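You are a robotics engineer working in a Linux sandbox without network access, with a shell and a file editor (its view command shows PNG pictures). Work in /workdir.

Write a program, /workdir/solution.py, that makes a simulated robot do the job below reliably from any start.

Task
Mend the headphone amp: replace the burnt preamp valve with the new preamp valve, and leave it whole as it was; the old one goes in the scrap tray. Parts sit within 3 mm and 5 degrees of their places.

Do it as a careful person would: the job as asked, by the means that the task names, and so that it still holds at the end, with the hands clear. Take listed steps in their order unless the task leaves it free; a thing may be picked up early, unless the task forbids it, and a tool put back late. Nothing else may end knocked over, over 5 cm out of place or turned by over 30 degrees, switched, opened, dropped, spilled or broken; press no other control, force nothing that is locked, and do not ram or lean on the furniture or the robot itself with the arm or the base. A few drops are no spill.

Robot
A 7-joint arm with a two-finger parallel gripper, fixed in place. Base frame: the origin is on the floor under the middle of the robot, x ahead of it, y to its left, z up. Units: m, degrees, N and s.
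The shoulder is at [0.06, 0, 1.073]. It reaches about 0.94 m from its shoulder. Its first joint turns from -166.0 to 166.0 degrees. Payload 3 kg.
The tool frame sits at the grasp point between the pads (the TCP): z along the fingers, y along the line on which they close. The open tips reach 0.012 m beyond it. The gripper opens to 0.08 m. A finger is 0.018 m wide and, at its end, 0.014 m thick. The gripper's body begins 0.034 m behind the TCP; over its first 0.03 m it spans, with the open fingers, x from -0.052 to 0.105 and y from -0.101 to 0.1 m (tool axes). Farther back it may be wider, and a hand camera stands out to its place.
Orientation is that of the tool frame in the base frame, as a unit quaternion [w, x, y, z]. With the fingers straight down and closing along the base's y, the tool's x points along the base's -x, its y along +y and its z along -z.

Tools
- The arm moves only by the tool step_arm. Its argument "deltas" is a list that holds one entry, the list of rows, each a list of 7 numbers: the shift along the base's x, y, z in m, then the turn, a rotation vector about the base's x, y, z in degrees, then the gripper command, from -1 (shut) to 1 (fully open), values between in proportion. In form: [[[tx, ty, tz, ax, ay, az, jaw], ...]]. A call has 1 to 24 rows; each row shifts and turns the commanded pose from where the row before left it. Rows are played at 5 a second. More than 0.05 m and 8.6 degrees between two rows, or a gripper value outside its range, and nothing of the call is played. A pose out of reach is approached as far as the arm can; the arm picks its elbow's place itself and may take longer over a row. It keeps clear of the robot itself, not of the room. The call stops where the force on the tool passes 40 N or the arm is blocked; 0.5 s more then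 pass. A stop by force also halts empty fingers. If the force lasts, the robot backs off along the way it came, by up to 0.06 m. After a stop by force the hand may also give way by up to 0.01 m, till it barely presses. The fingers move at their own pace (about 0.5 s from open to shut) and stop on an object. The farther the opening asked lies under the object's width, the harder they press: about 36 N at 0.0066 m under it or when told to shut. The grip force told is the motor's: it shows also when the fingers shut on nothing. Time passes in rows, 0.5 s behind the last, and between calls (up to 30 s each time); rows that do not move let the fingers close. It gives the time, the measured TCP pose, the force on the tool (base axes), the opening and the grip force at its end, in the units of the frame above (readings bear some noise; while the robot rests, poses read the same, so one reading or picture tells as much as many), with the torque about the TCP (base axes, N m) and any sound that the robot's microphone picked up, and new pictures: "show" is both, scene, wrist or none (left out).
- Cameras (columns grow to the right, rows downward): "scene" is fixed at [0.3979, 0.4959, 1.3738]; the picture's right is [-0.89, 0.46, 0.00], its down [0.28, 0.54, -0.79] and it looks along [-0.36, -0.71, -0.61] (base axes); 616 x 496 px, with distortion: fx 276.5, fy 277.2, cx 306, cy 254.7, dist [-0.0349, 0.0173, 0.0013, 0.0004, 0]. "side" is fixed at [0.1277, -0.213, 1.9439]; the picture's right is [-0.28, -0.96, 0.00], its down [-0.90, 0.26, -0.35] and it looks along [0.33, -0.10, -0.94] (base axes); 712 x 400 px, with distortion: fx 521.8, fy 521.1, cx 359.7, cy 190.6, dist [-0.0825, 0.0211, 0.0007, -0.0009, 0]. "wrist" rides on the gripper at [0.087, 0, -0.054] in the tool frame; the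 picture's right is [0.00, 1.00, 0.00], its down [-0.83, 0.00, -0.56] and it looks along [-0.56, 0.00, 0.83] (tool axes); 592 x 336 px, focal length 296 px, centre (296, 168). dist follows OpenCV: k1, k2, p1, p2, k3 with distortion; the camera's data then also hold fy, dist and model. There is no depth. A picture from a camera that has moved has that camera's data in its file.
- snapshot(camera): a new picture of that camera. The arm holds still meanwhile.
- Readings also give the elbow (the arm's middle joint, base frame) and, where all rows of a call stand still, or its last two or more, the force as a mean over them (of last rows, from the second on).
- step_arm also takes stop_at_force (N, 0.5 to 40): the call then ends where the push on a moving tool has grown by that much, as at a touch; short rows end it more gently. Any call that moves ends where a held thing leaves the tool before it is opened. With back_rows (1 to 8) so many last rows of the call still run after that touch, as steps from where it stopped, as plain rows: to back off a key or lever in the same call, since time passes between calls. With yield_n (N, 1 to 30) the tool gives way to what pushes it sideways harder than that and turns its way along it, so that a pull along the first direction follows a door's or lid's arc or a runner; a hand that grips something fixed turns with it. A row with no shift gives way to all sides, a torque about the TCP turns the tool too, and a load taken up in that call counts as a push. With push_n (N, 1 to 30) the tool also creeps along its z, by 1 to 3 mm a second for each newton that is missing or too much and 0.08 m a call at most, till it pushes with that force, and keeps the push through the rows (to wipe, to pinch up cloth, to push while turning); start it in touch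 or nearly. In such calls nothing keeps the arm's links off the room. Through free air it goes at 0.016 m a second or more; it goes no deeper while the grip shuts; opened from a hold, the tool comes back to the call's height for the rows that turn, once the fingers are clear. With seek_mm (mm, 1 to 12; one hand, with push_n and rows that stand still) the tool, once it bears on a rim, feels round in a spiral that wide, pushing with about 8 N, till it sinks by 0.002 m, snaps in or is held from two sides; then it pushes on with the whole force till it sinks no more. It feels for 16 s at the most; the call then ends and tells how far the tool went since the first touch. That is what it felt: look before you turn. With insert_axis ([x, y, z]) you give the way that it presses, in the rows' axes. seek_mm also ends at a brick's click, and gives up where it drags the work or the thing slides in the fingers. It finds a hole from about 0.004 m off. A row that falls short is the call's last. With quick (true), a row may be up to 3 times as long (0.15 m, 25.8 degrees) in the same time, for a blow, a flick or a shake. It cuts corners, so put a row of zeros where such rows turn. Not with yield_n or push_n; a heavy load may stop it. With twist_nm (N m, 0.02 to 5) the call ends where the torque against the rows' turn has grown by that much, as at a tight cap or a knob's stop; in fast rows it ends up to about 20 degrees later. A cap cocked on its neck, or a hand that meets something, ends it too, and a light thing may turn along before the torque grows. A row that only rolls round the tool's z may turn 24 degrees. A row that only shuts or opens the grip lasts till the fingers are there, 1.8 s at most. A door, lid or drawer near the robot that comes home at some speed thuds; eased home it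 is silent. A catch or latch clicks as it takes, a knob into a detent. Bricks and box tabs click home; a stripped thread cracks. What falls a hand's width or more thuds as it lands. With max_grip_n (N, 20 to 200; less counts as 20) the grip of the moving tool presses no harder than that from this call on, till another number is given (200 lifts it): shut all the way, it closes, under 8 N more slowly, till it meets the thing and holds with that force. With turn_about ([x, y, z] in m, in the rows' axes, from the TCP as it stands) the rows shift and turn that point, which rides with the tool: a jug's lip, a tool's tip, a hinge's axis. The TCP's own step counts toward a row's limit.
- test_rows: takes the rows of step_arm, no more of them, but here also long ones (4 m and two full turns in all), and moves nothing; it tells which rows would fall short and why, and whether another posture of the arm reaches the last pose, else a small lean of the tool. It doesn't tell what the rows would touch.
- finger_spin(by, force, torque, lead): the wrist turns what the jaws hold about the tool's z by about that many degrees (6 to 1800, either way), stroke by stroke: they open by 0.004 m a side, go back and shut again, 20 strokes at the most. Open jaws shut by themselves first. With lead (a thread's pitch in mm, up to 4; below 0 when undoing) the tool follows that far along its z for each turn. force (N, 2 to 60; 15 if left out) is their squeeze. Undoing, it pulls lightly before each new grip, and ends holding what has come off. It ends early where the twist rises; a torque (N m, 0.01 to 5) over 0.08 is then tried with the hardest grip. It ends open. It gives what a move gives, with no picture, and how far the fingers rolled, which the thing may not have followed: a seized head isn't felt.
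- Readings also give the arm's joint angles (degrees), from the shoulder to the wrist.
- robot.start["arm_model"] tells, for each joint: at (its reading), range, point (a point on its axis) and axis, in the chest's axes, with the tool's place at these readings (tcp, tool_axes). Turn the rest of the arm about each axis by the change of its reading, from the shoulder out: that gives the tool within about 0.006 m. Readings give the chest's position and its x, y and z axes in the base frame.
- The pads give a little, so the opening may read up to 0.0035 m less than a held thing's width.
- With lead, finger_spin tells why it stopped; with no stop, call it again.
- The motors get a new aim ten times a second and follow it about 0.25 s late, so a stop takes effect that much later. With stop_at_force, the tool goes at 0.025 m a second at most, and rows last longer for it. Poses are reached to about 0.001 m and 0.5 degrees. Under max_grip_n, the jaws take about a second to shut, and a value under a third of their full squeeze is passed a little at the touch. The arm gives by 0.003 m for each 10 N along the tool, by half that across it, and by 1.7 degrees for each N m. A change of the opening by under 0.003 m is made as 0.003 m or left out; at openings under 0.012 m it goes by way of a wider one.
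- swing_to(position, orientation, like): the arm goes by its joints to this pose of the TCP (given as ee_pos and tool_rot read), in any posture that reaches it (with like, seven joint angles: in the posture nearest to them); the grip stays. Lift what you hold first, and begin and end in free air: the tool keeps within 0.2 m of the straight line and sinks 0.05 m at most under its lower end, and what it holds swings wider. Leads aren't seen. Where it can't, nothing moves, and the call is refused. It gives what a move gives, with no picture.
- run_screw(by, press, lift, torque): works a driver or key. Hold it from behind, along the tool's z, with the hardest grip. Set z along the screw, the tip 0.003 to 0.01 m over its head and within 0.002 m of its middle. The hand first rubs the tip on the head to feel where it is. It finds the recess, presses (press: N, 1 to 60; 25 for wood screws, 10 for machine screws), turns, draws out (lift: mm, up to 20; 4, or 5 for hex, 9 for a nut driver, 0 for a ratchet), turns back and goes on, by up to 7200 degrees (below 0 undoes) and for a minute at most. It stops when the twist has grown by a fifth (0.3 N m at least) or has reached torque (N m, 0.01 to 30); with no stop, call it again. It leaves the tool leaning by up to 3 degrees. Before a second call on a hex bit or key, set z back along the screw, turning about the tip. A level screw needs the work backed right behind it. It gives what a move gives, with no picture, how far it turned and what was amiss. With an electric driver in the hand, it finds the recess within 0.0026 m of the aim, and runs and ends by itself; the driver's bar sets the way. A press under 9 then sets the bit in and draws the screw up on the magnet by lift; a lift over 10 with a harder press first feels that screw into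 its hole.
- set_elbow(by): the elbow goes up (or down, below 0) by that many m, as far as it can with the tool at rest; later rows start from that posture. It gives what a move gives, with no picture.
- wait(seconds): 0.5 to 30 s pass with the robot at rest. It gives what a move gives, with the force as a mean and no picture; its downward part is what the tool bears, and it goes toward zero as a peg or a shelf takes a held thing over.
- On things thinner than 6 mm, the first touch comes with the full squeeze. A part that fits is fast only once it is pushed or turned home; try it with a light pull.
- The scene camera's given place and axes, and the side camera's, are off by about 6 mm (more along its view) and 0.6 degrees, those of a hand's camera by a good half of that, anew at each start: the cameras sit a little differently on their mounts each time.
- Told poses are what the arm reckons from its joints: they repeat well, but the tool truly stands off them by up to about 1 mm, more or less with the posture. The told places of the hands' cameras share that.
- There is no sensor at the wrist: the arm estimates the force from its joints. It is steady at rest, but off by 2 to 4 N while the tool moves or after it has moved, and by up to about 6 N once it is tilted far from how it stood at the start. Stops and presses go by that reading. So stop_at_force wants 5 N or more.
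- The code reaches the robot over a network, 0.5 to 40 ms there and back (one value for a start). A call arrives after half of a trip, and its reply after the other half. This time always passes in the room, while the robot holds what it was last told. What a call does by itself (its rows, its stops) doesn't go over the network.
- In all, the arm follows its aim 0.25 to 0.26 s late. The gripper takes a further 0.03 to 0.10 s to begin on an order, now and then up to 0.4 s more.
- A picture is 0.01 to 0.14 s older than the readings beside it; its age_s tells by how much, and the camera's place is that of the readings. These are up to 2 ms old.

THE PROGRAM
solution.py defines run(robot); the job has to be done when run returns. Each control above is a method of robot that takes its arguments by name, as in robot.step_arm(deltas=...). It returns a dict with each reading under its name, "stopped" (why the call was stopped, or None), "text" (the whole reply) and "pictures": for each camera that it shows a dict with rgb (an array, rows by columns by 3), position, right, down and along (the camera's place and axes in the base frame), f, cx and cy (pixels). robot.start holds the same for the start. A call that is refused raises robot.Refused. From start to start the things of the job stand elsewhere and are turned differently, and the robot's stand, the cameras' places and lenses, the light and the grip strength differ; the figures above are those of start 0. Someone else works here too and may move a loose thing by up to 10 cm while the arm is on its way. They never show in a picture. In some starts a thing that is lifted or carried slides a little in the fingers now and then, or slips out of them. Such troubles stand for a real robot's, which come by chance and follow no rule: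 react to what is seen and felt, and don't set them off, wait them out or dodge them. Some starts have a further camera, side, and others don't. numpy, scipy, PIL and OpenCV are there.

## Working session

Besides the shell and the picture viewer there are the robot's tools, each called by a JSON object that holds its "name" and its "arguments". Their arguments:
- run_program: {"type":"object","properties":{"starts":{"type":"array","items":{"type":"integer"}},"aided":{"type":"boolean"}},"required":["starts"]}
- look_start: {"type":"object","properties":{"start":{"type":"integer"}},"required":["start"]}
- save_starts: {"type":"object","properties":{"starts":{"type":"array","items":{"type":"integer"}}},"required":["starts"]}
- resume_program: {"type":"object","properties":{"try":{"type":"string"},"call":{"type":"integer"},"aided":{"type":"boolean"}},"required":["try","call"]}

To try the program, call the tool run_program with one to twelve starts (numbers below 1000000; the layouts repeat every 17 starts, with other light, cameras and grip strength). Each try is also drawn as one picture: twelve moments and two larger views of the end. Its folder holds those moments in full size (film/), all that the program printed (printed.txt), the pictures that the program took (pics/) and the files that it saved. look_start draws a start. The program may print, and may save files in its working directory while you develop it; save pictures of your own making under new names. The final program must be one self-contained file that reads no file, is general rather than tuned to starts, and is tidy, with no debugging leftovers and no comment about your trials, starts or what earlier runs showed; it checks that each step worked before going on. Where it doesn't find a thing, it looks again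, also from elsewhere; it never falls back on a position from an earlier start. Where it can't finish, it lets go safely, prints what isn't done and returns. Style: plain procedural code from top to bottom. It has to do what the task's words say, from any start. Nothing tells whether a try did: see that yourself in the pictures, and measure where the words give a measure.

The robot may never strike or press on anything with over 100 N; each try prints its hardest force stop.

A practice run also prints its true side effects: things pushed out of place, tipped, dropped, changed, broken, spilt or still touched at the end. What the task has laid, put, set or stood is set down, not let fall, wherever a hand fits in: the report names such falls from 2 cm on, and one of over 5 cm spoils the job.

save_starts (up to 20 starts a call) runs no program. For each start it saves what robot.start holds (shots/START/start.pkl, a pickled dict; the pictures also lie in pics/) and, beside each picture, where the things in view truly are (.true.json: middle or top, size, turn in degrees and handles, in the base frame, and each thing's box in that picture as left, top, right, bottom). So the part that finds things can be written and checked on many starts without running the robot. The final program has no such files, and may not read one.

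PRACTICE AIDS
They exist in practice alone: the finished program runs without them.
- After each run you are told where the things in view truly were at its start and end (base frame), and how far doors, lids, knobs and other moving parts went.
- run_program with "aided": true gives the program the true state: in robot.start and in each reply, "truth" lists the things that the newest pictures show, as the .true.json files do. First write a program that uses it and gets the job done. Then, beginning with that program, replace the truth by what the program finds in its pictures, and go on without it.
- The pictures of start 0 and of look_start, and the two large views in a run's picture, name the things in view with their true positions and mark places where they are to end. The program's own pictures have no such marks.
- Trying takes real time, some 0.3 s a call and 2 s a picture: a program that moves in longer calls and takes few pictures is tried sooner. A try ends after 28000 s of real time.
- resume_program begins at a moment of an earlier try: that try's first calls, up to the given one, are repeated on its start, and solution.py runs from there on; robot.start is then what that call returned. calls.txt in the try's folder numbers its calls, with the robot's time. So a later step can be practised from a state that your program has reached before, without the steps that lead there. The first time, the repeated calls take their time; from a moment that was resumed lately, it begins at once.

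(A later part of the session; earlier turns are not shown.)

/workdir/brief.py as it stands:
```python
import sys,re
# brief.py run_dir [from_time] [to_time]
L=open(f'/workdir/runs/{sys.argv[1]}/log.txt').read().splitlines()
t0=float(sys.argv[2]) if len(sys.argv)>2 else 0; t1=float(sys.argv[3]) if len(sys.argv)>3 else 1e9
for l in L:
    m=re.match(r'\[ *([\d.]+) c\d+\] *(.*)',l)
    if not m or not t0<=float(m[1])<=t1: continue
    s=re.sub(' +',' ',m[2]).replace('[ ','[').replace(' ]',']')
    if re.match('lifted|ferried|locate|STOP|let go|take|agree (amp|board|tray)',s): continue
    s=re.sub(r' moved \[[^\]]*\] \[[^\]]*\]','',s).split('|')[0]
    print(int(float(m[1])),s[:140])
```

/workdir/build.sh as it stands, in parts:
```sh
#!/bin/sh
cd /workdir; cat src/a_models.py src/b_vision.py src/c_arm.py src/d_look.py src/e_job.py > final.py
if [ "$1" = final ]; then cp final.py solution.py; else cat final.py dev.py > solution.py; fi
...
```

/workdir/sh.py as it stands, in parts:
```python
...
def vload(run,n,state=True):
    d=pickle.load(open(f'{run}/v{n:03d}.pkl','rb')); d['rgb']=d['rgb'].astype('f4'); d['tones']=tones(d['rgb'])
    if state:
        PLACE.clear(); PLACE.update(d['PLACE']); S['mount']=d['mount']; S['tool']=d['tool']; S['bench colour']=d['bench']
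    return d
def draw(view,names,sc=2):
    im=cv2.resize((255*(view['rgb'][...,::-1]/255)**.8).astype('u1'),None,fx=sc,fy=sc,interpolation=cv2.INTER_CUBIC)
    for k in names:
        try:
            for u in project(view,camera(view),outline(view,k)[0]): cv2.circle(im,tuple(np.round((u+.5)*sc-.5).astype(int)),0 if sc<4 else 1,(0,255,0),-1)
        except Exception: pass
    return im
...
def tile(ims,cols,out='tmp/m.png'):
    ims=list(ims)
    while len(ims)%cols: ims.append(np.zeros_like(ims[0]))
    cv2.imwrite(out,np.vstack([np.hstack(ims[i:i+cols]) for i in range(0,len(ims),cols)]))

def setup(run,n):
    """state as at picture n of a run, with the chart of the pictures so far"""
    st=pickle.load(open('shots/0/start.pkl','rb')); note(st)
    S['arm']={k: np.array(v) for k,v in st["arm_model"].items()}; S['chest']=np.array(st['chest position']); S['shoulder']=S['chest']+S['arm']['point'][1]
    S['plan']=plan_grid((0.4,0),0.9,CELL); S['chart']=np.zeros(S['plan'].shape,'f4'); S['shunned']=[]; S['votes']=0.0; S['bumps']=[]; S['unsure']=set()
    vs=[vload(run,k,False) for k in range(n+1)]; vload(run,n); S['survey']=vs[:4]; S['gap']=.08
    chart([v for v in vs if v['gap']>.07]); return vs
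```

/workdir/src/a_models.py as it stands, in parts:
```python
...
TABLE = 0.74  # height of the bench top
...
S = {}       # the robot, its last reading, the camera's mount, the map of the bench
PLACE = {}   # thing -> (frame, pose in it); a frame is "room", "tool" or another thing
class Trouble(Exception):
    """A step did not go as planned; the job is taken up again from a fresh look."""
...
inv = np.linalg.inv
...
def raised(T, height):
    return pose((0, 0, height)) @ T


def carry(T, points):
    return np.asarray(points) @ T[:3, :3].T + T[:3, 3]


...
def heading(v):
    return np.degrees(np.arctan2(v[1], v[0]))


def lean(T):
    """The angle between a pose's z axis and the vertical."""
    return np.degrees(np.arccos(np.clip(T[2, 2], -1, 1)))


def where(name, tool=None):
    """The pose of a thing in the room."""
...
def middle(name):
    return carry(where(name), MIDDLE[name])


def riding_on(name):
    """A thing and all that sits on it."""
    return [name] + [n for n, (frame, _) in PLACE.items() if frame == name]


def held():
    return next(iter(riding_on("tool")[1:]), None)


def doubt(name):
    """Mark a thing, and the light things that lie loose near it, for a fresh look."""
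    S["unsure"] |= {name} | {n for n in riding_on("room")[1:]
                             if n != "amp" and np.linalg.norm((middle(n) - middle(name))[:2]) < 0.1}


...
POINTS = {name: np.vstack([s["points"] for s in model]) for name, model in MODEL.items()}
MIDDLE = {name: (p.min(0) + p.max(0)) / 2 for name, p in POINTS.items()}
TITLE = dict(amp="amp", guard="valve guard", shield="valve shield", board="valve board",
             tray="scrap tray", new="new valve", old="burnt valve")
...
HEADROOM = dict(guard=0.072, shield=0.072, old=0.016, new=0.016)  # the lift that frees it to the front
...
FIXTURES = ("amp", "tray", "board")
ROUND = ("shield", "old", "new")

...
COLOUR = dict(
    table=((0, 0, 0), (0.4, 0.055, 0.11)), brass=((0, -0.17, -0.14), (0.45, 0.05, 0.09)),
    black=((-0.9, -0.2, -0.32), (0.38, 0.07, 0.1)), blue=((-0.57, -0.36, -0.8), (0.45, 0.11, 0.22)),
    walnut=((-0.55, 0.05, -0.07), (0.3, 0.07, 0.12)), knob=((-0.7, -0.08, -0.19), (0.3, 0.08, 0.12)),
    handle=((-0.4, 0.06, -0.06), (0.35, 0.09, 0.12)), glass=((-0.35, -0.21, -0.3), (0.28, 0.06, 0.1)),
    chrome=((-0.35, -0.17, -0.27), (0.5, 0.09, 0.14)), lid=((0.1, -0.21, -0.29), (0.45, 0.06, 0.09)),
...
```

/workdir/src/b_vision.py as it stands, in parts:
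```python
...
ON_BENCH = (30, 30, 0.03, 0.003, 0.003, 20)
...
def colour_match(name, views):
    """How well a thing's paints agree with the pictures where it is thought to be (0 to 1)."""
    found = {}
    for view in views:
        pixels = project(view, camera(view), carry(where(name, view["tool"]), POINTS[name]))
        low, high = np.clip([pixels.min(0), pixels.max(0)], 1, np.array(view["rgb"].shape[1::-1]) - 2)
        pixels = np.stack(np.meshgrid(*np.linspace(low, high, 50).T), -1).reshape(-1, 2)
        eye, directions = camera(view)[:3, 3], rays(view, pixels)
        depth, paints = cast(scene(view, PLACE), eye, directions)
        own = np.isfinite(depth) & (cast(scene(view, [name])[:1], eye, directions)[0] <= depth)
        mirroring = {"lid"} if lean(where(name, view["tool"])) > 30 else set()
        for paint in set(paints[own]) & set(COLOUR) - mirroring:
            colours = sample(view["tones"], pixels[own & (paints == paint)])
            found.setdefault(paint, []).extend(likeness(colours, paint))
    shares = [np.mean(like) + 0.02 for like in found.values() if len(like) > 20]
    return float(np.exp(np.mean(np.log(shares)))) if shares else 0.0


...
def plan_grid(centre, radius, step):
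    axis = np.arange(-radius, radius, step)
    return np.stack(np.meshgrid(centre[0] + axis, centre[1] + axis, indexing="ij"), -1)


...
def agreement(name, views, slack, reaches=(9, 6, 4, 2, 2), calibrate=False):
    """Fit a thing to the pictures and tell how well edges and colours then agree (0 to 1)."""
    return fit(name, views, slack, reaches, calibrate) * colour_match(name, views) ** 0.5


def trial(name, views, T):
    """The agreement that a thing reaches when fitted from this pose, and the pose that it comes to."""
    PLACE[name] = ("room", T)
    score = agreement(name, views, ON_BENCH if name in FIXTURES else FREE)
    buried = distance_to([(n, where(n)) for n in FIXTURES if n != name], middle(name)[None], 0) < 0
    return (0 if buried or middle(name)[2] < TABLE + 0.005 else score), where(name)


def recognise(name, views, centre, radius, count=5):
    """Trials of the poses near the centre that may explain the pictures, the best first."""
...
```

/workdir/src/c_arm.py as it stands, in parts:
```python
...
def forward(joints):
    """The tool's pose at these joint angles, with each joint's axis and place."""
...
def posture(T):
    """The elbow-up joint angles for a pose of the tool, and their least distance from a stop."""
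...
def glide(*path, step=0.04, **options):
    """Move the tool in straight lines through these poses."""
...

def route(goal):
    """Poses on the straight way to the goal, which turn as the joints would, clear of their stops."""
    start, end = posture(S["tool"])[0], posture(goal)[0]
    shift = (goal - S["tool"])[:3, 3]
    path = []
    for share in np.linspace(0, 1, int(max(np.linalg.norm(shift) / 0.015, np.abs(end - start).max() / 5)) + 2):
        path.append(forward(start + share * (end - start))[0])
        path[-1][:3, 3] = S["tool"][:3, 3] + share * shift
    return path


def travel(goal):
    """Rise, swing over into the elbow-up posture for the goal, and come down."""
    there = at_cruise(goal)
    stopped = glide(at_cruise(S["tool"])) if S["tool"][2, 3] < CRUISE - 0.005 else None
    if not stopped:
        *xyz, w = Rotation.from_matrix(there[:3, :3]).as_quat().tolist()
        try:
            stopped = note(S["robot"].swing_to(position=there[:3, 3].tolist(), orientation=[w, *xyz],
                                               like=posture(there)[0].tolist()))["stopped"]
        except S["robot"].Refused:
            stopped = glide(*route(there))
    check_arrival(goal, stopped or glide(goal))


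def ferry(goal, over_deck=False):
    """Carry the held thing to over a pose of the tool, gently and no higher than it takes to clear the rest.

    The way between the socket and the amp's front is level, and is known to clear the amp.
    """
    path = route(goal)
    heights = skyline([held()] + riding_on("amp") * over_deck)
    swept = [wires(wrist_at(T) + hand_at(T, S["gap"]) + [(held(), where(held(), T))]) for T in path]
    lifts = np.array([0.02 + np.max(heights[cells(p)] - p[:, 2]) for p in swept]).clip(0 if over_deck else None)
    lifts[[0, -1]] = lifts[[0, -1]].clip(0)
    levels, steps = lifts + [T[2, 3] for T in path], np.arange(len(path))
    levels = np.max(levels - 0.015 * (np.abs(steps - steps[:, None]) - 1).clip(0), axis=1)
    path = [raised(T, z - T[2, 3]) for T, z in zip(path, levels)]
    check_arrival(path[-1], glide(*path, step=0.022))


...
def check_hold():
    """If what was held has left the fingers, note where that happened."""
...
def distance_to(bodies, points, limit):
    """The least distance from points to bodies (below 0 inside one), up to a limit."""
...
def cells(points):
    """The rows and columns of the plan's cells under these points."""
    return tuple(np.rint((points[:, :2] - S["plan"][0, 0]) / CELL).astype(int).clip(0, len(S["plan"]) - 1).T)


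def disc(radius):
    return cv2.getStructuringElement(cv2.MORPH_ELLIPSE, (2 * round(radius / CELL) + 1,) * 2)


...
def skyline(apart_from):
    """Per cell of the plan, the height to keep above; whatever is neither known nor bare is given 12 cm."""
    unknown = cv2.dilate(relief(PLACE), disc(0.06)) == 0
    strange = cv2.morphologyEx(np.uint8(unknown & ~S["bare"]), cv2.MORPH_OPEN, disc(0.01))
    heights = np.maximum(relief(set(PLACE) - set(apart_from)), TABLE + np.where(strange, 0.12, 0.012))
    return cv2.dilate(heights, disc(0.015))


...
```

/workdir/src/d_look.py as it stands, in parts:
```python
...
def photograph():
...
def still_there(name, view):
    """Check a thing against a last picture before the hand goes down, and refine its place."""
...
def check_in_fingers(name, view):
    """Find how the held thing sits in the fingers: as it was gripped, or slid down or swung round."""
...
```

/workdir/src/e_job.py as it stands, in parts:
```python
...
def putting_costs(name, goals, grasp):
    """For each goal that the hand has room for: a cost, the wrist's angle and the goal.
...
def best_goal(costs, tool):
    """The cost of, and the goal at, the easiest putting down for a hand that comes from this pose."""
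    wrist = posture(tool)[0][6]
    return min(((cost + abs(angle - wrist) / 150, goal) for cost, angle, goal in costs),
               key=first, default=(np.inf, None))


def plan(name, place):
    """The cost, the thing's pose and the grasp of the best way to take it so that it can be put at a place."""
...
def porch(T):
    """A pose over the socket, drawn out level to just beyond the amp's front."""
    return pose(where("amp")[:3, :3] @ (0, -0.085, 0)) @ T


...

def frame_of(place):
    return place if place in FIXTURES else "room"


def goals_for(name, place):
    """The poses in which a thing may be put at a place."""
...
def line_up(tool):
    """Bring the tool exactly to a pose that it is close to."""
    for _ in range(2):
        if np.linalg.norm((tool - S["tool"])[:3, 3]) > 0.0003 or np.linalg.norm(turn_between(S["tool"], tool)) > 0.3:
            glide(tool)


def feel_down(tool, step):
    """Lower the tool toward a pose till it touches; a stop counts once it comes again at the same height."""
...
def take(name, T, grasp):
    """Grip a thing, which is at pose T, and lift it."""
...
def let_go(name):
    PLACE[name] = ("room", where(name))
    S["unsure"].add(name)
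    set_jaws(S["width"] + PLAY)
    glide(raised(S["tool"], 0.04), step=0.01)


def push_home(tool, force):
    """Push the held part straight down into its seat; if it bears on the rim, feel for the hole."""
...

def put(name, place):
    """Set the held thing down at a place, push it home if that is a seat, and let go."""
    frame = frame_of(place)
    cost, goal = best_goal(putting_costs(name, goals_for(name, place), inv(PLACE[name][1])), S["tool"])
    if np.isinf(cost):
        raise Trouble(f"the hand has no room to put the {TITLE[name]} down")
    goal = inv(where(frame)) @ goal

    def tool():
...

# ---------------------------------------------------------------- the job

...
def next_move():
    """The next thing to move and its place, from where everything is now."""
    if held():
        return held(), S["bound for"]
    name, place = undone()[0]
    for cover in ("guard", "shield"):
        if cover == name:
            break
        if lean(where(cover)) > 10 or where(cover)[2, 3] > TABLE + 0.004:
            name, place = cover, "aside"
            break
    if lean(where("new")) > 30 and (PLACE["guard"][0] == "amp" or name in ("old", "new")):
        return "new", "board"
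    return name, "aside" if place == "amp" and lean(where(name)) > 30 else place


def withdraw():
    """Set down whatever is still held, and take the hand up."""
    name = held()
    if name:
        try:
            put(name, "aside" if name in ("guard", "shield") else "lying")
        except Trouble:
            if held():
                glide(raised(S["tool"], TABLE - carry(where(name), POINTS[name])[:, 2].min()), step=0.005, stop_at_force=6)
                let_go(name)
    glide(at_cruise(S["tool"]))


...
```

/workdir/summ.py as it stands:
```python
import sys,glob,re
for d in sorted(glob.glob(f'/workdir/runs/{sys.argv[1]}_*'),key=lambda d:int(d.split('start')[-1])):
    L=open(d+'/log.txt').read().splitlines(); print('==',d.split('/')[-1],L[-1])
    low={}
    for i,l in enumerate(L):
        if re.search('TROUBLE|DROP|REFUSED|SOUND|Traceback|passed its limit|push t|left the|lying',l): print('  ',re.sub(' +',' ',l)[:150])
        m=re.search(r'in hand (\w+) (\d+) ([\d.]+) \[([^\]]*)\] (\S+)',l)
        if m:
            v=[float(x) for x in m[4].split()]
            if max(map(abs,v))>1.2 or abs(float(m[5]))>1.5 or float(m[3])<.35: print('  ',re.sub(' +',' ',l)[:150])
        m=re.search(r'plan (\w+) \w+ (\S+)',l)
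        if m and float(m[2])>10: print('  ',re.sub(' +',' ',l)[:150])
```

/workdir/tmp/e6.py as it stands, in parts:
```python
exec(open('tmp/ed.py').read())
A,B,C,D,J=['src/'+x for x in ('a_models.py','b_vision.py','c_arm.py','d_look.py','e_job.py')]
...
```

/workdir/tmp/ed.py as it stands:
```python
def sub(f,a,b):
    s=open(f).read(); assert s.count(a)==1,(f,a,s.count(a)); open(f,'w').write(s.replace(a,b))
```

View /workdir/tmp/m.png

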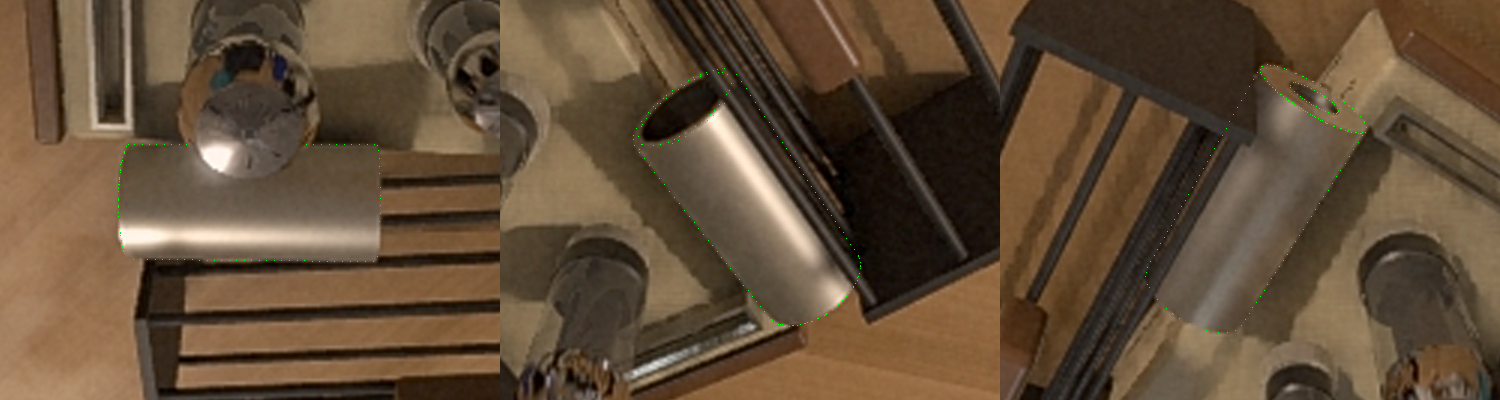

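```bash
cd /workdir && cat > tmp/e7.py <<'E'
exec(open('tmp/ed.py').read())
A,B,C,D,J=['src/'+x for x in ('a_models.py','b_vision.py','c_arm.py','d_look.py','e_job.py')]
s=open(J).read(); i=s.index('def put(name, place):'); j=s.index('# ---------------------------------------------------------------- the job')
open(J,'w').write(s[:i]+'''def lower(name, place, tool):
    """Lower the held thing till it stands at its place, pushed home if that is a seat; tells whether it does."""
    if feel_down(raised(tool, 0.012), 0.01):
        glide(raised(tool, -0.002), step=0.002, stop_at_force=6)
        check_hold()
    if place in ("amp", "board"):
        push_home(tool, 22 if (name, place) == ("new", "amp") else 8)
    return (S["tool"] - tool)[2, 3] < (0.004 if place in ("amp", "board") else 0.01)


def put(name, place):
    """Carry the held thing to a place, set it down and let go."""
    frame = place if place in FIXTURES else "room"
    cost, goal = best_goal(putting_costs(name, goals_for(name, place), inv(PLACE[name][1])), S["tool"])
    if np.isinf(cost):
        S["bound for"] = "aside" if place == "amp" and name in COVERS else "lying"
        raise Trouble(f"the hand has no room to put the {TITLE[name]} down")
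    goal = inv(where(frame)) @ goal

    def tool():
        return where(frame) @ goal @ inv(PLACE[name][1])

    def look():
        view = photograph()
        check_hold()
        check_in_fingers(name, view)
        if frame != "room":
            still_there(frame, view)

    rise = HEADROOM[name] if place == "amp" else 0.035
    if place == "amp" and np.linalg.norm((tool() - S["tool"])[:2, 3]) > 0.02:
        ferry(porch(raised(tool(), rise)))
        look()
    ferry(raised(tool(), rise), over_deck=place == "amp")
    for _ in range(2):
        look()
        line_up(raised(tool(), max(rise, (S["tool"] - tool())[2, 3])))
        if lower(name, place, tool()):
            let_go(name)
            if place == "aside":
                S["unsure"].remove(name)
            return
        glide(raised(S["tool"], rise), step=0.01)
    if frame == "room":
        S["shunned"].append(goal[:2, 3])
    else:
        S["unsure"].add(frame)
        S["bound for"] = "aside" if name in COVERS else "lying"
    raise Trouble(f"the {TITLE[name]} does not go down into place")


def ways_toward(name, place):
    """A move, then moves that make it easier: to a free spot first, or a loose neighbour out of the way."""
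    yield name, place
    if name in COVERS and place == "amp":
        yield name, "aside"
    if name in ROUND or lean(where(name)) > 30:
        yield name, "lying"
    for cover in COVERS:
        if cover != name and PLACE[cover][0] == "room" and np.linalg.norm(middle(cover) - middle(name)) < 0.15:
            S["shunned"].append(middle(cover))
            doubt(name)
            yield cover, "aside"


def move(name, place):
    """Take a thing to a place, or do what brings that nearer."""
    if not held():
        plans = []
        for way in ways_toward(name, place):
            plans.append((*plan(*way), way))
            if plans[-1][0] < 13:
                break
        cost, T, grasp, (name, S["bound for"]) = min(plans, key=first)
        if np.isinf(cost):
            doubt(name)
            raise Trouble(f"the hand has no room to take the {TITLE[name]}")
        take(name, T, grasp)
    put(name, S["bound for"])


'''+s[j:])
sub(J,'''def frame_of(place):
    return place if place in FIXTURES else "room"


''','')
sub(J,'''    for cover in ("guard", "shield"):
        if cover == name:''','''    for cover in COVERS:
        if cover == name:''')
sub(J,'''"aside" if name in ("guard", "shield") else "lying")''','''"aside" if name in COVERS else "lying")''')
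sub(A,'''ROUND = ("shield"''','''COVERS = ("guard", "shield")
ROUND = ("shield"''')
E
python tmp/e7.py && ./build.sh && echo "DROP.update(guard=.7, shield=.8, old=.2, new=.3); SEED=2" >> solution.py
```

```text
1400 final.py
```

{"name": "run_program", "arguments": {"starts": [2,7,10,15], "aided": true}}

```text
start 2: the program ran to its end; ended at 1409 s after 726 calls; force stops 0; side effects: none; picture: runs/017_start2/film.png
truly, at the start (base frame, m): headphone amp middle [0.693, 0.039, 0.786], turned -40.0 degrees; valve shield middle [0.68, 0.023, 0.823], turned -40.0 degrees; valve guard middle [0.68, 0.023, 0.845], turned -40.0 degrees; power valve middle [0.639, 0.057, 0.829], turned -40.0 degrees; power valve middle [0.72, -0.01, 0.829], turned -40.0 degrees; new preamp valve middle [0.588, 0.445, 0.756], turned 125.0 degrees; scrap tray inside top [0.457, 0.511, 0.744], turned -45.0 degrees; valve board middle [0.539, 0.417, 0.749], turned -45.0 degrees; scrap tray middle [0.457, 0.511, 0.752], turned -45.0 degrees
truly, at the end (base frame, m): headphone amp middle [0.693, 0.039, 0.786], turned -40.0 degrees; valve shield middle [0.66, 0.119, 0.847], turned -28.0 degrees; valve guard middle [0.385, 0.315, 0.795], turned 0.0 degrees; power valve middle [0.639, 0.057, 0.829], turned -40.0 degrees; power valve middle [0.72, -0.01, 0.829], turned -40.0 degrees; new preamp valve middle [0.539, 0.417, 0.78], turned -179.0 degrees; burnt preamp valve middle [0.68, 0.023, 0.821], turned -40.0 degrees; scrap tray inside top [0.457, 0.511, 0.744], turned -45.0 degrees; kitchen scale tare button middle [0.141, 0.77, 0.899], slid to -0.0 (shut 0.0, open 0.002); kitchen scale middle [0.163, 0.87, 0.889], turned -45.0 degrees; toaster browning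 dial middle [0.263, 0.97, 0.918], turned to 100.0 degrees (shut 0.0, open 250.0)
truly, parts that move: heated propagator lamp switch turns from 0 (shut) to 48 (open) degrees: -0 at the start, -0 to -0 on the way, -0 at the end; heated propagator warmth selector turns from 0 (shut) to 150 (open) degrees: 0 at the start, 0 to 0 on the way, 0 at the end; kitchen scale tare button slides from 0 (shut) to 2 (open) mm: -0 at the start, -0 to -0 on the way, -0 at the end; toaster browning dial turns from 0 (shut) to 250 (open) degrees: 100 at the start, 100 to 100 on the way, 100 at the end; toaster lever slides from 0 (shut) to 76 (open) mm: -0 at the start, -0 to -0 on the way, -0 at the end
Looking again: the new valve slipped out of the fingers.
Looking again: the valve shield slipped out of the fingers.
Looking again: the valve shield is not to be found.
CRASH ^^^
  File "solution.py", line 1502, in __init__
    if S['nt'] > 4 + S.get('drops', 0) or S['t'] > 1000 + 200 * S.get('drops', 0): raise RuntimeError('too many')
                                                                                   ^^^^^^^^^^^^^^^^^^^^^^^^^^^^^^
RuntimeError: too many

start 7: the program ran to its end; ended at 901 s after 470 calls; force stops 0; side effects: none; picture: runs/017_start7/film.png
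truly, at the start (base frame, m): headphone amp middle [0.77, 0.212, 0.786], turned -65.0 degrees; valve shield middle [0.751, 0.203, 0.823], turned -65.0 degrees; valve guard middle [0.751, 0.203, 0.845], turned -65.0 degrees; power valve middle [0.729, 0.25, 0.829], turned -65.0 degrees; power valve middle [0.773, 0.156, 0.829], turned -65.0 degrees; new preamp valve middle [0.482, 0.446, 0.75], turned -50.0 degrees; burnt preamp valve middle [0.751, 0.203, 0.821], turned -65.0 degrees; scrap tray inside top [0.402, 0.448, 0.744], turned -23.0 degrees; valve board middle [0.514, 0.379, 0.749], turned -23.0 degrees; scrap tray middle [0.402, 0.448, 0.752], turned -23.0 degrees
truly, at the end (base frame, m): headphone amp middle [0.77, 0.212, 0.786], turned -65.0 degrees; valve shield middle [0.588, 0.234, 0.755], turned -30.0 degrees; valve guard middle [0.336, 0.3, 0.795], turned -30.0 degrees; power valve middle [0.729, 0.25, 0.829], turned -65.0 degrees; power valve middle [0.773, 0.156, 0.829], turned -65.0 degrees; new preamp valve middle [0.751, 0.203, 0.821], turned -152.0 degrees; burnt preamp valve middle [0.399, 0.45, 0.754], turned -117.0 degrees; scrap tray inside top [0.402, 0.448, 0.744], turned -23.0 degrees; valve board middle [0.514, 0.379, 0.749], turned -23.0 degrees; scrap tray middle [0.402, 0.448, 0.752], turned -23.0 degrees; teal band t-shirt middle [1.014, 0.277, 0.772], its own corners (two of the hem, then the upper outer ends) [[0.961, 0.218, 0.741], [1.006, 0.275, 0.741], [1.118, 0.242, 0.741], [0.921, 0.293, 0.741]], the middle of its top edge [1.089, 0.321, 0.745], 21% lying open
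truly, parts that move: kitchen scale tare button slides from 0 (shut) to 2 (open) mm: -0 at the start, -0 to -0 on the way, -0 at the end
Looking again: the valve shield slipped out of the fingers.
Looking again: the valve shield slipped out of the fingers.
Looking again: the valve shield is not where it was.
Looking again: the valve shield is not where it was.
Looking again: the valve shield is not where it was.
Looking again: the valve shield is not where it was.
CRASH ^^^
  File "solution.py", line 1502, in __init__
    if S['nt'] > 4 + S.get('drops', 0) or S['t'] > 1000 + 200 * S.get('drops', 0): raise RuntimeError('too many')
                                                                                   ^^^^^^^^^^^^^^^^^^^^^^^^^^^^^^
RuntimeError: too many

start 10: the program ran to its end; ended at 674 s after 360 calls; force stops 0; side effects: none; picture: runs/017_start10/film.png
truly, at the start (base frame, m): headphone amp middle [0.829, 0.112, 0.786], turned -17.0 degrees; valve shield middle [0.823, 0.093, 0.823], turned -17.0 degrees; valve guard middle [0.823, 0.093, 0.845], turned -17.0 degrees; power valve middle [0.773, 0.108, 0.829], turned -17.0 degrees; power valve middle [0.873, 0.077, 0.829], turned -17.0 degrees; new preamp valve middle [0.573, 0.343, 0.757], turned 146.0 degrees; scrap tray inside top [0.474, 0.451, 0.744], turned -43.0 degrees; scrap tray middle [0.474, 0.451, 0.752], turned -43.0 degrees; valve board middle [0.545, 0.346, 0.749], turned -45.0 degrees
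truly, at the end (base frame, m): headphone amp middle [0.829, 0.112, 0.786], turned -17.0 degrees; valve shield middle [0.824, 0.093, 0.823], turned -125.0 degrees; valve guard middle [0.823, 0.093, 0.845], turned -17.0 degrees; power valve middle [0.773, 0.108, 0.829], turned -17.0 degrees; power valve middle [0.873, 0.077, 0.829], turned -17.0 degrees; new preamp valve middle [0.824, 0.092, 0.821], turned 136.0 degrees; burnt preamp valve middle [0.469, 0.453, 0.754], turned 61.0 degrees; scrap tray inside top [0.474, 0.451, 0.744], turned -43.0 degrees; teal band t-shirt middle [1.049, 0.242, 0.772], its own corners (two of the hem, then the upper outer ends) [[0.996, 0.183, 0.741], [1.042, 0.24, 0.741], [1.154, 0.207, 0.741], [0.956, 0.258, 0.741]], the middle of its top edge [1.124, 0.285, 0.745], 21% lying open; heated propagator lamp switch middle [1.092, -0.272, 0.885], turned to -0.0 degrees (shut 0.0, open 48.0)
truly, parts that move: kitchen scale tare button slides from 0 (shut) to 2 (open) mm: -0 at the start, -0 to -0 on the way, -0 at the end; heated propagator lamp switch turns from 0 (shut) to 48 (open) degrees: -0 at the start, -0 to -0 on the way, -0 at the end; heated propagator warmth selector turns from 0 (shut) to 150 (open) degrees: 0 at the start, 0 to 0 on the way, 0 at the end
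Looking again: the valve guard slipped out of the fingers.
Looking again: the valve shield slipped out of the fingers.
Looking again: the valve guard slipped out of the fingers.
The amp is mended.

start 15: the program ran to its end; ended at 890 s after 472 calls; force stops 0; side effects: none; picture: runs/017_start15/film.png
truly, at the start (base frame, m): headphone amp middle [0.539, -0.569, 0.786], turned -150.0 degrees; valve shield middle [0.529, -0.551, 0.823], turned -150.0 degrees; valve guard middle [0.529, -0.551, 0.845], turned -150.0 degrees; power valve middle [0.574, -0.526, 0.829], turned -150.0 degrees; power valve middle [0.484, -0.577, 0.829], turned -150.0 degrees; new preamp valve middle [0.638, -0.119, 0.755], turned -137.0 degrees; burnt preamp valve middle [0.529, -0.551, 0.821], turned -150.0 degrees; scrap tray inside top [0.599, 0.042, 0.744], turned -83.0 degrees; valve board middle [0.58, -0.09, 0.749], turned -90.0 degrees
truly, at the end (base frame, m): headphone amp middle [0.539, -0.569, 0.786], turned -150.0 degrees; valve shield middle [0.529, -0.551, 0.823], turned 86.0 degrees; valve guard middle [0.529, -0.551, 0.845], turned -151.0 degrees; power valve middle [0.574, -0.526, 0.829], turned -150.0 degrees; power valve middle [0.484, -0.577, 0.829], turned -150.0 degrees; new preamp valve middle [0.529, -0.552, 0.821], turned 149.0 degrees; burnt preamp valve middle [0.599, 0.049, 0.754], turned -171.0 degrees; scrap tray inside top [0.599, 0.043, 0.744], turned -83.0 degrees; teal band t-shirt middle [0.863, -0.521, 0.772], its own corners (two of the hem, then the upper outer ends) [[0.784, -0.525, 0.741], [0.856, -0.517, 0.741], [0.912, -0.619, 0.741], [0.808, -0.444, 0.741]], the middle of its top edge [0.947, -0.543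, 0.745], 21% lying open; heated propagator lamp switch middle [0.53, -0.914, 0.885], turned to -0.0 degrees (shut 0.0, open 48.0); heated propagator warmth selector middle [0.45, -0.921, 0.894], turned to 0.0 degrees (shut 0.0, open 150.0); cress seedling middle [0.25, -0.82, 0.913], turned 80.0 degrees
truly, parts that move: kitchen scale tare button slides from 0 (shut) to 2 (open) mm: -0 at the start, -0 to -0 on the way, -0 at the end; heated propagator lamp switch turns from 0 (shut) to 48 (open) degrees: -0 at the start, -0 to -0 on the way, -0 at the end; heated propagator warmth selector turns from 0 (shut) to 150 (open) degrees: 0 at the start, 0 to 0 on the way, 0 at the end; toaster browning dial turns from 0 (shut) to 250 (open) degrees: 100 at the start, 100 to 100 on the way, 100 at the end
Looking again: the valve guard slipped out of the fingers.
Looking again: the valve shield slipped out of the fingers.
Looking again: the valve guard slipped out of the fingers.
Looking again: the valve guard slipped out of the fingers.
The amp is mended.
```

```bash
cd /workdir && python brief.py 017_start2 250 480 | grep "DROP\|shield" | cut -c1-135; echo;  python brief.py 017_start7 260 | grep "DROP\|shield" | cut -c1-135|head -40; python summ.py 017 | grep "DROP\|==" | cut -c1-110
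```

```text
298 plan shield aside 2.4 3.8s [0. 0. 61.] tilt 0 hand 0 [2. 30. 0. 112. 0. 39. -3.]
322 put shield aside
326 DROP shield foot [651.8 109. 882.9] amp frame [-75.5 47. 142.7]
326 TROUBLE the valve shield slipped out of the fingers 
343 agree shield [31, 32, 33] 0.11 col 0.27 err [-11.1 -12.4 80.2] lean 3.8/90
343 agree shield [31, 32, 33] 0.10 col 0.21 err [16. -89.2 -21.1] lean 9.3/90
343 recognise shield [31, 32, 33] [(0.35, 644, 105, 803), (0.3, 653, 101, 790), (0.26, 649, 105, 801), (0.21, 446, 73, 748)]
364 agree shield [34, 35, 36] 0.28 col 0.53 err [-17.6 -10.7 -44.2] lean 92.5/90
364 agree shield [34, 35, 36] 0.09 col 0.22 err [15. -89.7 -19.5] lean 0.8/90
364 recognise shield [34, 35, 36] [(0.21, 648, 91, 825), (0.18, 647, 89, 825), (0.18, 646, 88, 822), (0.18, 646, 87, 818)]
384 recognise shield [37, 38, 39, 40] [(0.41, 434, 208, 775), (0.39, 436, 206, 775), (0.38, 436, 213, 774), (0.35, 564, 179, 786)]
405 agree shield [41, 42, 43] 0.35 col 0.41 err [-222.9 107.9 -66.6] lean 174.2/90
405 agree shield [41, 42, 43] 0.00 col 0.00 err [8.1 -102.6 -15.] lean 11.8/90
405 recognise shield [41, 42, 43] [(0.36, 542, 180, 797), (0.32, 539, 188, 794), (0.32, 540, 182, 792), (0.31, 584, 189, 760)]
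427 agree shield [44, 45, 46] 0.34 col 0.51 err [-117.3 60.6 -49.2] lean 177.3/90
427 agree shield [44, 45, 46] 0.00 col 0.00 err [18.8 -90.9 -23.8] lean 2.1/90
427 recognise shield [44, 45, 46] [(0.27, 547, 168, 769), (0.25, 546, 168, 771), (0.25, 546, 168, 770), (0.24, 546, 168, 770)]
427 found shield room [542.7 179.6 797.8] lean 177.3 yaw -5.1
427 plan shield aside inf 0.4s
427 plan shield lying inf 4.5s

282 plan shield aside 3.2 2.8s [0. 0. 61.] tilt 0 hand 0 [16. 45. 0. 84. -0. 51. -129.]
304 DROP shield foot [750.5 203.4 861.7] amp frame [-0.1 -0.4 121.8]
304 TROUBLE the valve shield slipped out of the fingers 
321 agree shield [31, 32, 33] 0.16 col 0.26 err [0.2 -0.6 65.4] lean 2.9/0
321 agree shield [31, 32, 33] 0.71 col 0.61 err [-0.7 0.5 -0.2] lean 0.1/0
321 recognise shield [31, 32, 33] [(0.71, 750, 204, 823), (0.71, 750, 204, 823), (0.71, 750, 204, 823), (0.7, 750, 204, 823)]
341 agree shield [34, 35, 36] 0.68 col 0.56 err [-0.5 0.6 0.2] lean 0.1/0
341 found shield amp [750.8 203.5 822.9] lean 0.0 yaw -64.9
341 plan shield aside 3.2 3.0s [0. 0. 61.] tilt 0 hand 0 [16. 45. 0. 84. -0. 51. -129.]
363 put shield aside
367 in hand shield 38 0.65 [-0.3 0. -0.4] 0.3 err [-0.1 0.2 0.7] lean 0.4/1
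491 plan shield amp 3.2 0.3s [0. 0. 61.] tilt 0 hand 0 [24. 31. 0. 119. 0. 29. -171.]
505 agree shield [50] 0.67 col 0.51 err [0.5 -0.1 0.5] lean 0.4/0
514 put shield amp
517 DROP shield foot [650.8 189.4 832.4] amp frame [-30. -96.5 92.2]
517 TROUBLE the valve shield slipped out of the fingers 
533 agree shield [51, 52, 53] 0.09 col 0.25 err [63.3 -15.7 113.3] lean 2.5/90
533 agree shield [51, 52, 53] 0.19 col 0.40 err [163.4 6.6 76.8] lean 7.6/90
533 recognise shield [51, 52, 53] [(0.61, 584, 203, 755), (0.52, 584, 203, 756), (0.52, 584, 203, 756), (0.3, 584, 200, 753)]
555 agree shield [54, 55, 56] 0.57 col 0.53 err [-0.3 0.4 -0.5] lean 90.3/90
555 found shield room [584.7 203.4 755.5] lean 90.3 yaw 97.4
555 plan shield aside inf 1.0s
555 plan shield lying inf 2.1s
617 agree shield [59, 60, 61] 0.57 col 0.54 err [-0.4 0.5 -0.7] lean 89.8/90
617 found shield room [584.6 203.5 755.3] lean 89.8 yaw 99.6
617 plan shield aside inf 0.5s
617 plan shield lying inf 1.9s
679 agree shield [64, 65, 66] 0.51 col 0.51 err [-0.4 0.4 -0.5] lean 90.1/90
679 found shield room [584.6 203.4 755.5] lean 90.1 yaw 98.2
679 plan shield aside 12.0 0.5s [-1.9 0. 57.] tilt 50 hand 40 [21. 33. 0. 124. -154. 18. -15.]
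690 agree shield [67] 0.00 col 0.00 err [0.1 0.2 -0.5] lean 90.1/90
690 TROUBLE the valve shield is not where it was 
714 agree shield [68, 69, 70] 0.52 col 0.54 err [-0.4 0.3 -1.] lean 90.0/90
714 found shield room [584.6 203.3 755.] lean 90.0 yaw -81.2
714 plan shield aside 13.2 0.6s [-1.9 0. 57.] tilt 50 hand 40 [21. 33. 0. 124. -154. 18. -15.]
714 plan shield lying 7.9 3.6s [-2. 0. 35.] tilt 90 hand 0 [21. 35. 0. 123. -0. 23. 13.]
731 agree shield [71] 0.69 col 0.53 err [-0. 0.5 -1.] lean 90.0/90
740 put shield lying
744 in hand shield 72 0.55 [0.3 -0. -0.7] 0.0 err [-0.4 0.2 -0.3] lean 90.0/90
776 agree shield [73, 74, 75] 0.59 col 0.57 err [-0. -0.1 0.] lean 90.0/90
== 017_start2 [1408.8 c726] end cpu 292
   [ 175.8 c79] DROP new foot [669.3 301.2 762.5] amp frame [-185.8 205.7 22.5]
   [ 326.8 c157] DROP shield foot [651.8 109. 882.9] amp frame [-75.5 47. 142.7]
== 017_start7 [ 900.9 c470] end cpu 103
   [ 304.9 c159] DROP shield foot [750.5 203.4 861.7] amp frame [ -0.1 -0.4 121.8]
   [ 517.4 c280] DROP shield foot [650.8 189.4 832.4] amp frame [-30. -96.5 92.2]
== 017_start10 [ 674.3 c360] end cpu 93
   [ 268.7 c138] DROP guard foot [610.7 63.2 772.8] amp frame [-193.9 -91.3 32.7]
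   [ 322.6 c163] DROP shield foot [797.8 12.4 862.5] amp frame [ -0.1 -84.3 122.4]
   [ 564.2 c302] DROP guard foot [725.5 30.1 810.1] amp frame [-74.5 -89.1 69.9]
== 017_start15 [ 890.0 c472] end cpu 128
   [ 208.3 c107] DROP guard foot [ 486.1 -478.9 861.9] amp frame [ 0.2 -85.1 121.8]
   [ 385.1 c193] DROP shield foot [ 588.4 -360.4 849. ] amp frame [-147.4 -136.5 108.8]
   [ 590.0 c310] DROP guard foot [ 658.7 -277.5 811.8] amp frame [-250.1 -172.9 71.5]
   [ 741.3 c393] DROP guard foot [ 546.3 -409.7 773.2] amp frame [ -86.8 -114. 32.8]
```

```bash
cd /workdir && python brief.py 017_start7 556 | grep -v "recognise\|agree shield \[.*,\|agree guard" | cut -c1-135 | grep -v "^6[19]\|^71"; cat > t22.py <<'E'
exec(open('sh.py').read())
import glob
n=len(glob.glob('runs/017_start7/v*.pkl'))
ims=[]
for k in (54,67,n-1):
    v=vload('runs/017_start7',k); ims.append(draw(v,['shield'],1))
tile(ims,3)
E
OMP_NUM_THREADS=1 python t22.py
```

```text
580 put guard aside
584 in hand guard 58 0.51 [0.3 -0.1 -0.4] -0.3 err [-0.1 -0.4 0.3] lean 0.2/0
641 put guard aside
645 in hand guard 63 0.48 [0.1 -0.1 -0.1] -0.3 err [-1.1 -0.1 0.9] lean 0.5/0
679 found shield room [584.6 203.4 755.5] lean 90.1 yaw 98.2
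679 plan shield aside 12.0 0.5s [-1.9 0. 57.] tilt 50 hand 40 [21. 33. 0. 124. -154. 18. -15.]
731 agree shield [71] 0.69 col 0.53 err [-0. 0.5 -1.] lean 90.0/90
740 put shield lying
744 in hand shield 72 0.55 [0.3 -0. -0.7] 0.0 err [-0.4 0.2 -0.3] lean 90.0/90
776 found shield room [588. 233.9 755.] lean 90.0 yaw 150.3
776 plan shield aside 9.7 0.9s [-1.9 0. 57.] tilt 40 hand 50 [18. 35. 0. 125. 121. 37. 22.]
792 agree shield [76] 0.00 col 0.00 err [0.2 -0.1 0.] lean 90.0/90
792 TROUBLE the valve shield is not where it was 
812 found shield room [587.9 234. 754.7] lean 89.6 yaw 150.9
812 plan shield aside 10.2 0.8s [-1.9 0. 57.] tilt 40 hand 50 [18. 35. 0. 125. 121. 37. 23.]
828 agree shield [80] 0.00 col 0.00 err [0.2 0.2 -0.3] lean 89.6/90
828 TROUBLE the valve shield is not where it was 
849 found shield room [588. 233.8 755.3] lean 89.6 yaw 151.3
849 plan shield aside 8.9 0.9s [-1.9 0. 57.] tilt 40 hand 50 [18. 35. 0. 125. 121. 37. 23.]
864 agree shield [84] 0.00 col 0.00 err [0.3 0.1 0.3] lean 89.6/90
864 TROUBLE the valve shield is not where it was 
885 found shield room [587.9 233.8 754.9] lean 89.5 yaw -147.8
885 plan shield aside 9.5 0.9s [-1.9 0. 57.] tilt 40 hand 49 [18. 35. 0. 125. 121. 37. 23.]
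900 agree shield [88] 0.00 col 0.00 err [0.3 0.1 -0.1] lean 89.5/90
900 TROUBLE the valve shield is not where it was 
900 Traceback (most recent call last):
900 end cpu 103
```

View /workdir/tmp/m.png

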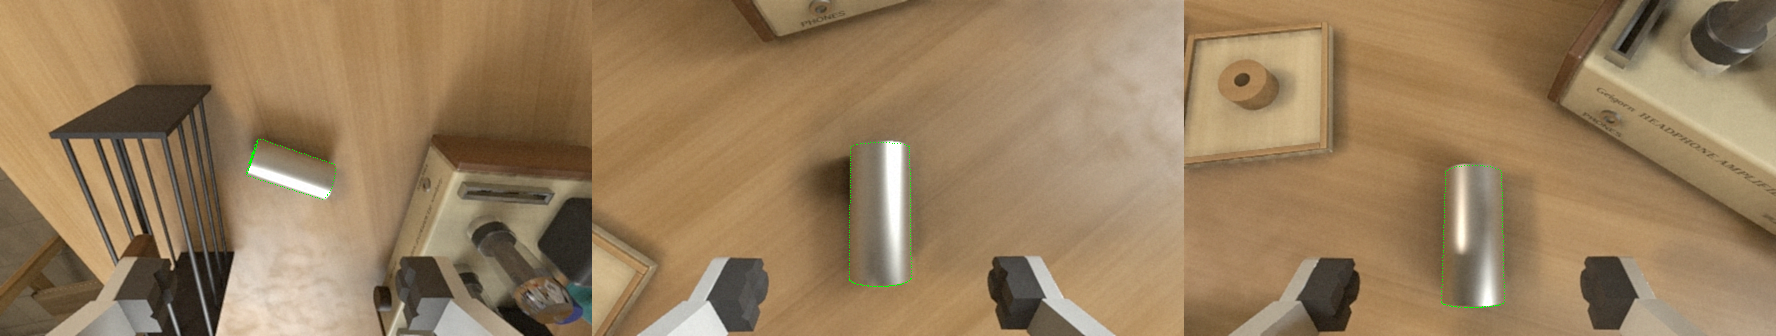

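```bash
cd /workdir && cat > tmp/e8.py <<'E'
exec(open('tmp/ed.py').read())
A,B,C,D,J=['src/'+x for x in ('a_models.py','b_vision.py','c_arm.py','d_look.py','e_job.py')]
sub(B,'''        mirroring = {"lid"} if lean(where(name, view["tool"])) > 30 else set()
        for paint in set(paints[own]) & set(COLOUR) - mirroring:
''','''        if lean(where(name, view["tool"])) > 30:  # bright metal takes its colour from what it faces
            paints = np.select([paints == "lid", paints == "mirror"], ["mirror", "chrome"], paints)
        for paint in set(paints[own]) & set(COLOUR):
''')
sub(B,'''    buried = distance_to([(n, where(n)) for n in FIXTURES if n != name], middle(name)[None], 0) < 0
    return (0 if buried or middle(name)[2] < TABLE + 0.005 else score), where(name)
''','''    fixtures = [(n, where(n)) for n in FIXTURES if n != name]
    if middle(name)[2] < TABLE + 0.005 or distance_to(fixtures, middle(name)[None], 0) < 0:
        return 0, where(name)
    points = carry(where(name), POINTS[name])
    afloat = max(0, distance_to(fixtures, points, points[:, 2].min() - TABLE))
    return score * np.exp(-(afloat / 0.02) ** 2), where(name)
''')
sub(B,'''    """The agreement that a thing reaches when fitted from this pose, and the pose that it comes to."""
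''','''    """The agreement that a thing reaches when fitted from this pose, and the pose that it comes to.

    A pose inside a fixture counts for nothing, and one in the air for little.
    """
''')
s=open(C).read(); i=s.index('def route(goal):'); j=s.index('def travel(goal):')
open(C,'w').write(s[:i]+'''def route(goal, *vias):
    """Poses on the straight way to the goal, which turn as the joints would, clear of their stops."""
    start, end = posture(S["tool"])[0], posture(goal)[0]
    corners = np.array([S["tool"][:3, 3], *vias, goal[:3, 3]])
    way = np.r_[0, np.linalg.norm(np.diff(corners, axis=0), axis=1).cumsum()]
    path = []
    for share in np.linspace(0, 1, int(max(way[-1] / 0.015, np.abs(end - start).max() / 5)) + 2):
        path.append(forward(start + share * (end - start))[0])
        path[-1][:3, 3] = [np.interp(share * way[-1], way, line) for line in corners.T]
    return path


def detour(start, end, heights):
    """The point by way of which the held thing passes over the least that stands on the bench."""
    reach = np.linalg.norm(S["plan"] - S["shoulder"][:2], axis=2)
    risk = cv2.dilate(heights, disc(0.05 if held() == "guard" else 0.01)) - TABLE + (np.abs(reach - 0.6) > 0.2)
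    spots = plan_grid((0, 0), 0.3, 0.03).reshape(-1, 2)
    vias = (start + end) / 2 + np.c_[spots, np.zeros(len(spots))]
    cost = sum(np.linalg.norm(vias - tip, axis=1) * (0.02 + risk[cells(tip + share * (vias - tip))])
               for tip in (start, end) for share in np.linspace(0, 1, 20))
    return vias[np.argmin(cost + 1e-3 * np.linalg.norm(spots, axis=1))]


'''+s[j:])
sub(C,'''    path = route(goal)
    heights = skyline([held()] + riding_on("amp") * over_deck)
''','''    heights = skyline([held()] + riding_on("amp") * over_deck)
    path = route(goal) if over_deck else route(goal, detour(S["tool"][:3, 3], goal[:3, 3], heights))
''')
E
python tmp/e8.py && ./build.sh && cat > t23.py <<'E'
exec(open('sh.py').read())
import time
for run,ns in [('runs/016_start9',(67,68,69)),('runs/016_start9',(77,78,79)),('runs/016_start9',(59,60,61)),('runs/015_start5',(32,33,34)),('runs/016_start1',(56,57,58)),('runs/017_start7',(54,55,56)),('runs/017_start2',(44,45,46))]:
    vs=setup(run,ns[-1]); t=[t for t in vs[-1]['truth'] if 'shield' in t['name']][0]
    res=recognise('shield',vs[-3:],middle('shield'),.25)
    print(t['centre'],[(round(float(s),2),round(np.linalg.norm(carry(T,MIDDLE['shield'])-t['centre'])*1000),round(heading(T[:3,2]))) for s,T in res[:5]])
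v=vload('runs/017_start7',67); print(agreement('shield',[v],ON_BENCH,(6,4,2,2)))
ims=[]
for run,n in (('runs/017_start2',30),('runs/017_start15',30),('runs/016_start11',46)):
    setup(run,n); PLACE['shield']=('tool',np.eye(4)); h=skyline(['shield'])
    im=cv2.cvtColor(((h-TABLE)*1500).clip(0,255).astype('u1'),cv2.COLOR_GRAY2BGR); im=cv2.resize(im,None,fx=3,fy=3,interpolation=cv2.INTER_NEAREST)
    a=porch(where('amp'))[:3,3]
    for b in (middle('tray'),middle('board'),goals_for('shield','aside')[0][:3,3]):
        t0=time.time(); m=detour(a,b,h); P=np.array(cells(np.array([a,m,b]))[::-1]).T*3
        cv2.polylines(im,[P.astype('i4')],False,(0,255,0),1)
    ims.append(im[420:870,150:950][::-1,::-1][:, :] if 0 else im[420:870][::-1,::-1][:,150:930:1])
cv2.imwrite('tmp/m.png',cv2.resize(np.hstack(ims),None,fx=.7,fy=.7,interpolation=cv2.INTER_AREA))
E
OMP_NUM_THREADS=1 python t23.py
```

```text
1420 final.py
[0.716, 0.176, 0.756] [(0.63, 0, -75), (0.51, 0, 105), (0.51, 0, 105), (0.35, 172, 56), (0.34, 2, 112)]
[0.715, 0.176, 0.755] [(0.65, 0, 120), (0.61, 1, -60), (0.61, 1, -60), (0.28, 2, -75), (0.27, 3, 103)]
[0.736, -0.099, 0.756] [(0.59, 0, -100), (0.59, 0, 80), (0.57, 1, 80), (0.37, 6, -114), (0.34, 10, 58)]
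[0.33, -0.619, 0.756] [(0.58, 1, -127), (0.53, 1, 53), (0.34, 12, 49), (0.21, 182, 35), (0.17, 8, -33)]
[0.737, 0.172, 0.801] [(0.72, 0, 91), (0.56, 0, -89), (0.55, 0, -89), (0.39, 6, -115), (0.38, 7, 70)]
[0.585, 0.203, 0.756] [(0.56, 1, -171), (0.52, 1, 9), (0.3, 5, -172), (0.24, 122, -124), (0.2, 9, 27)]
[0.66, 0.119, 0.847] [(0.29, 83, 142), (0.23, 82, -130), (0.22, 153, -125), (0.22, 146, -123), (0.22, 80, -42)]
0.5728355128761139
```

View /workdir/tmp/m.png

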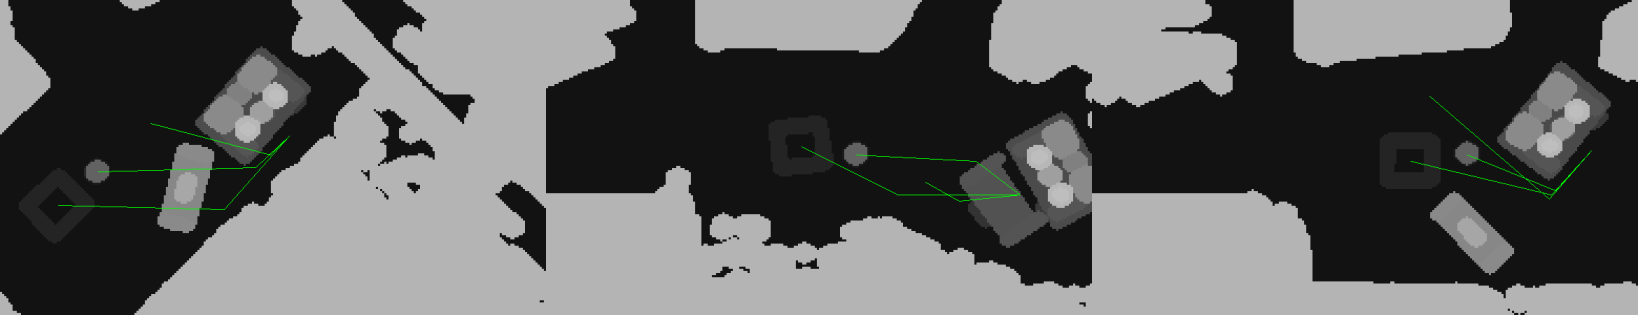

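```bash
cd /workdir && cat > tmp/e9.py <<'E'
exec(open('tmp/ed.py').read())
A,B,C,D,J=['src/'+x for x in ('a_models.py','b_vision.py','c_arm.py','d_look.py','e_job.py')]
sub(J,'''            if place == "aside":
                S["unsure"].remove(name)''','''            if place == "aside" and lean(S["tool"]) > 165:
                S["unsure"].remove(name)''')
E
python tmp/e9.py && ./build.sh && echo "DROP.update(guard=.4, shield=.9, old=.4, new=.4); SEED=3" >> solution.py
```

```text
1420 final.py
```

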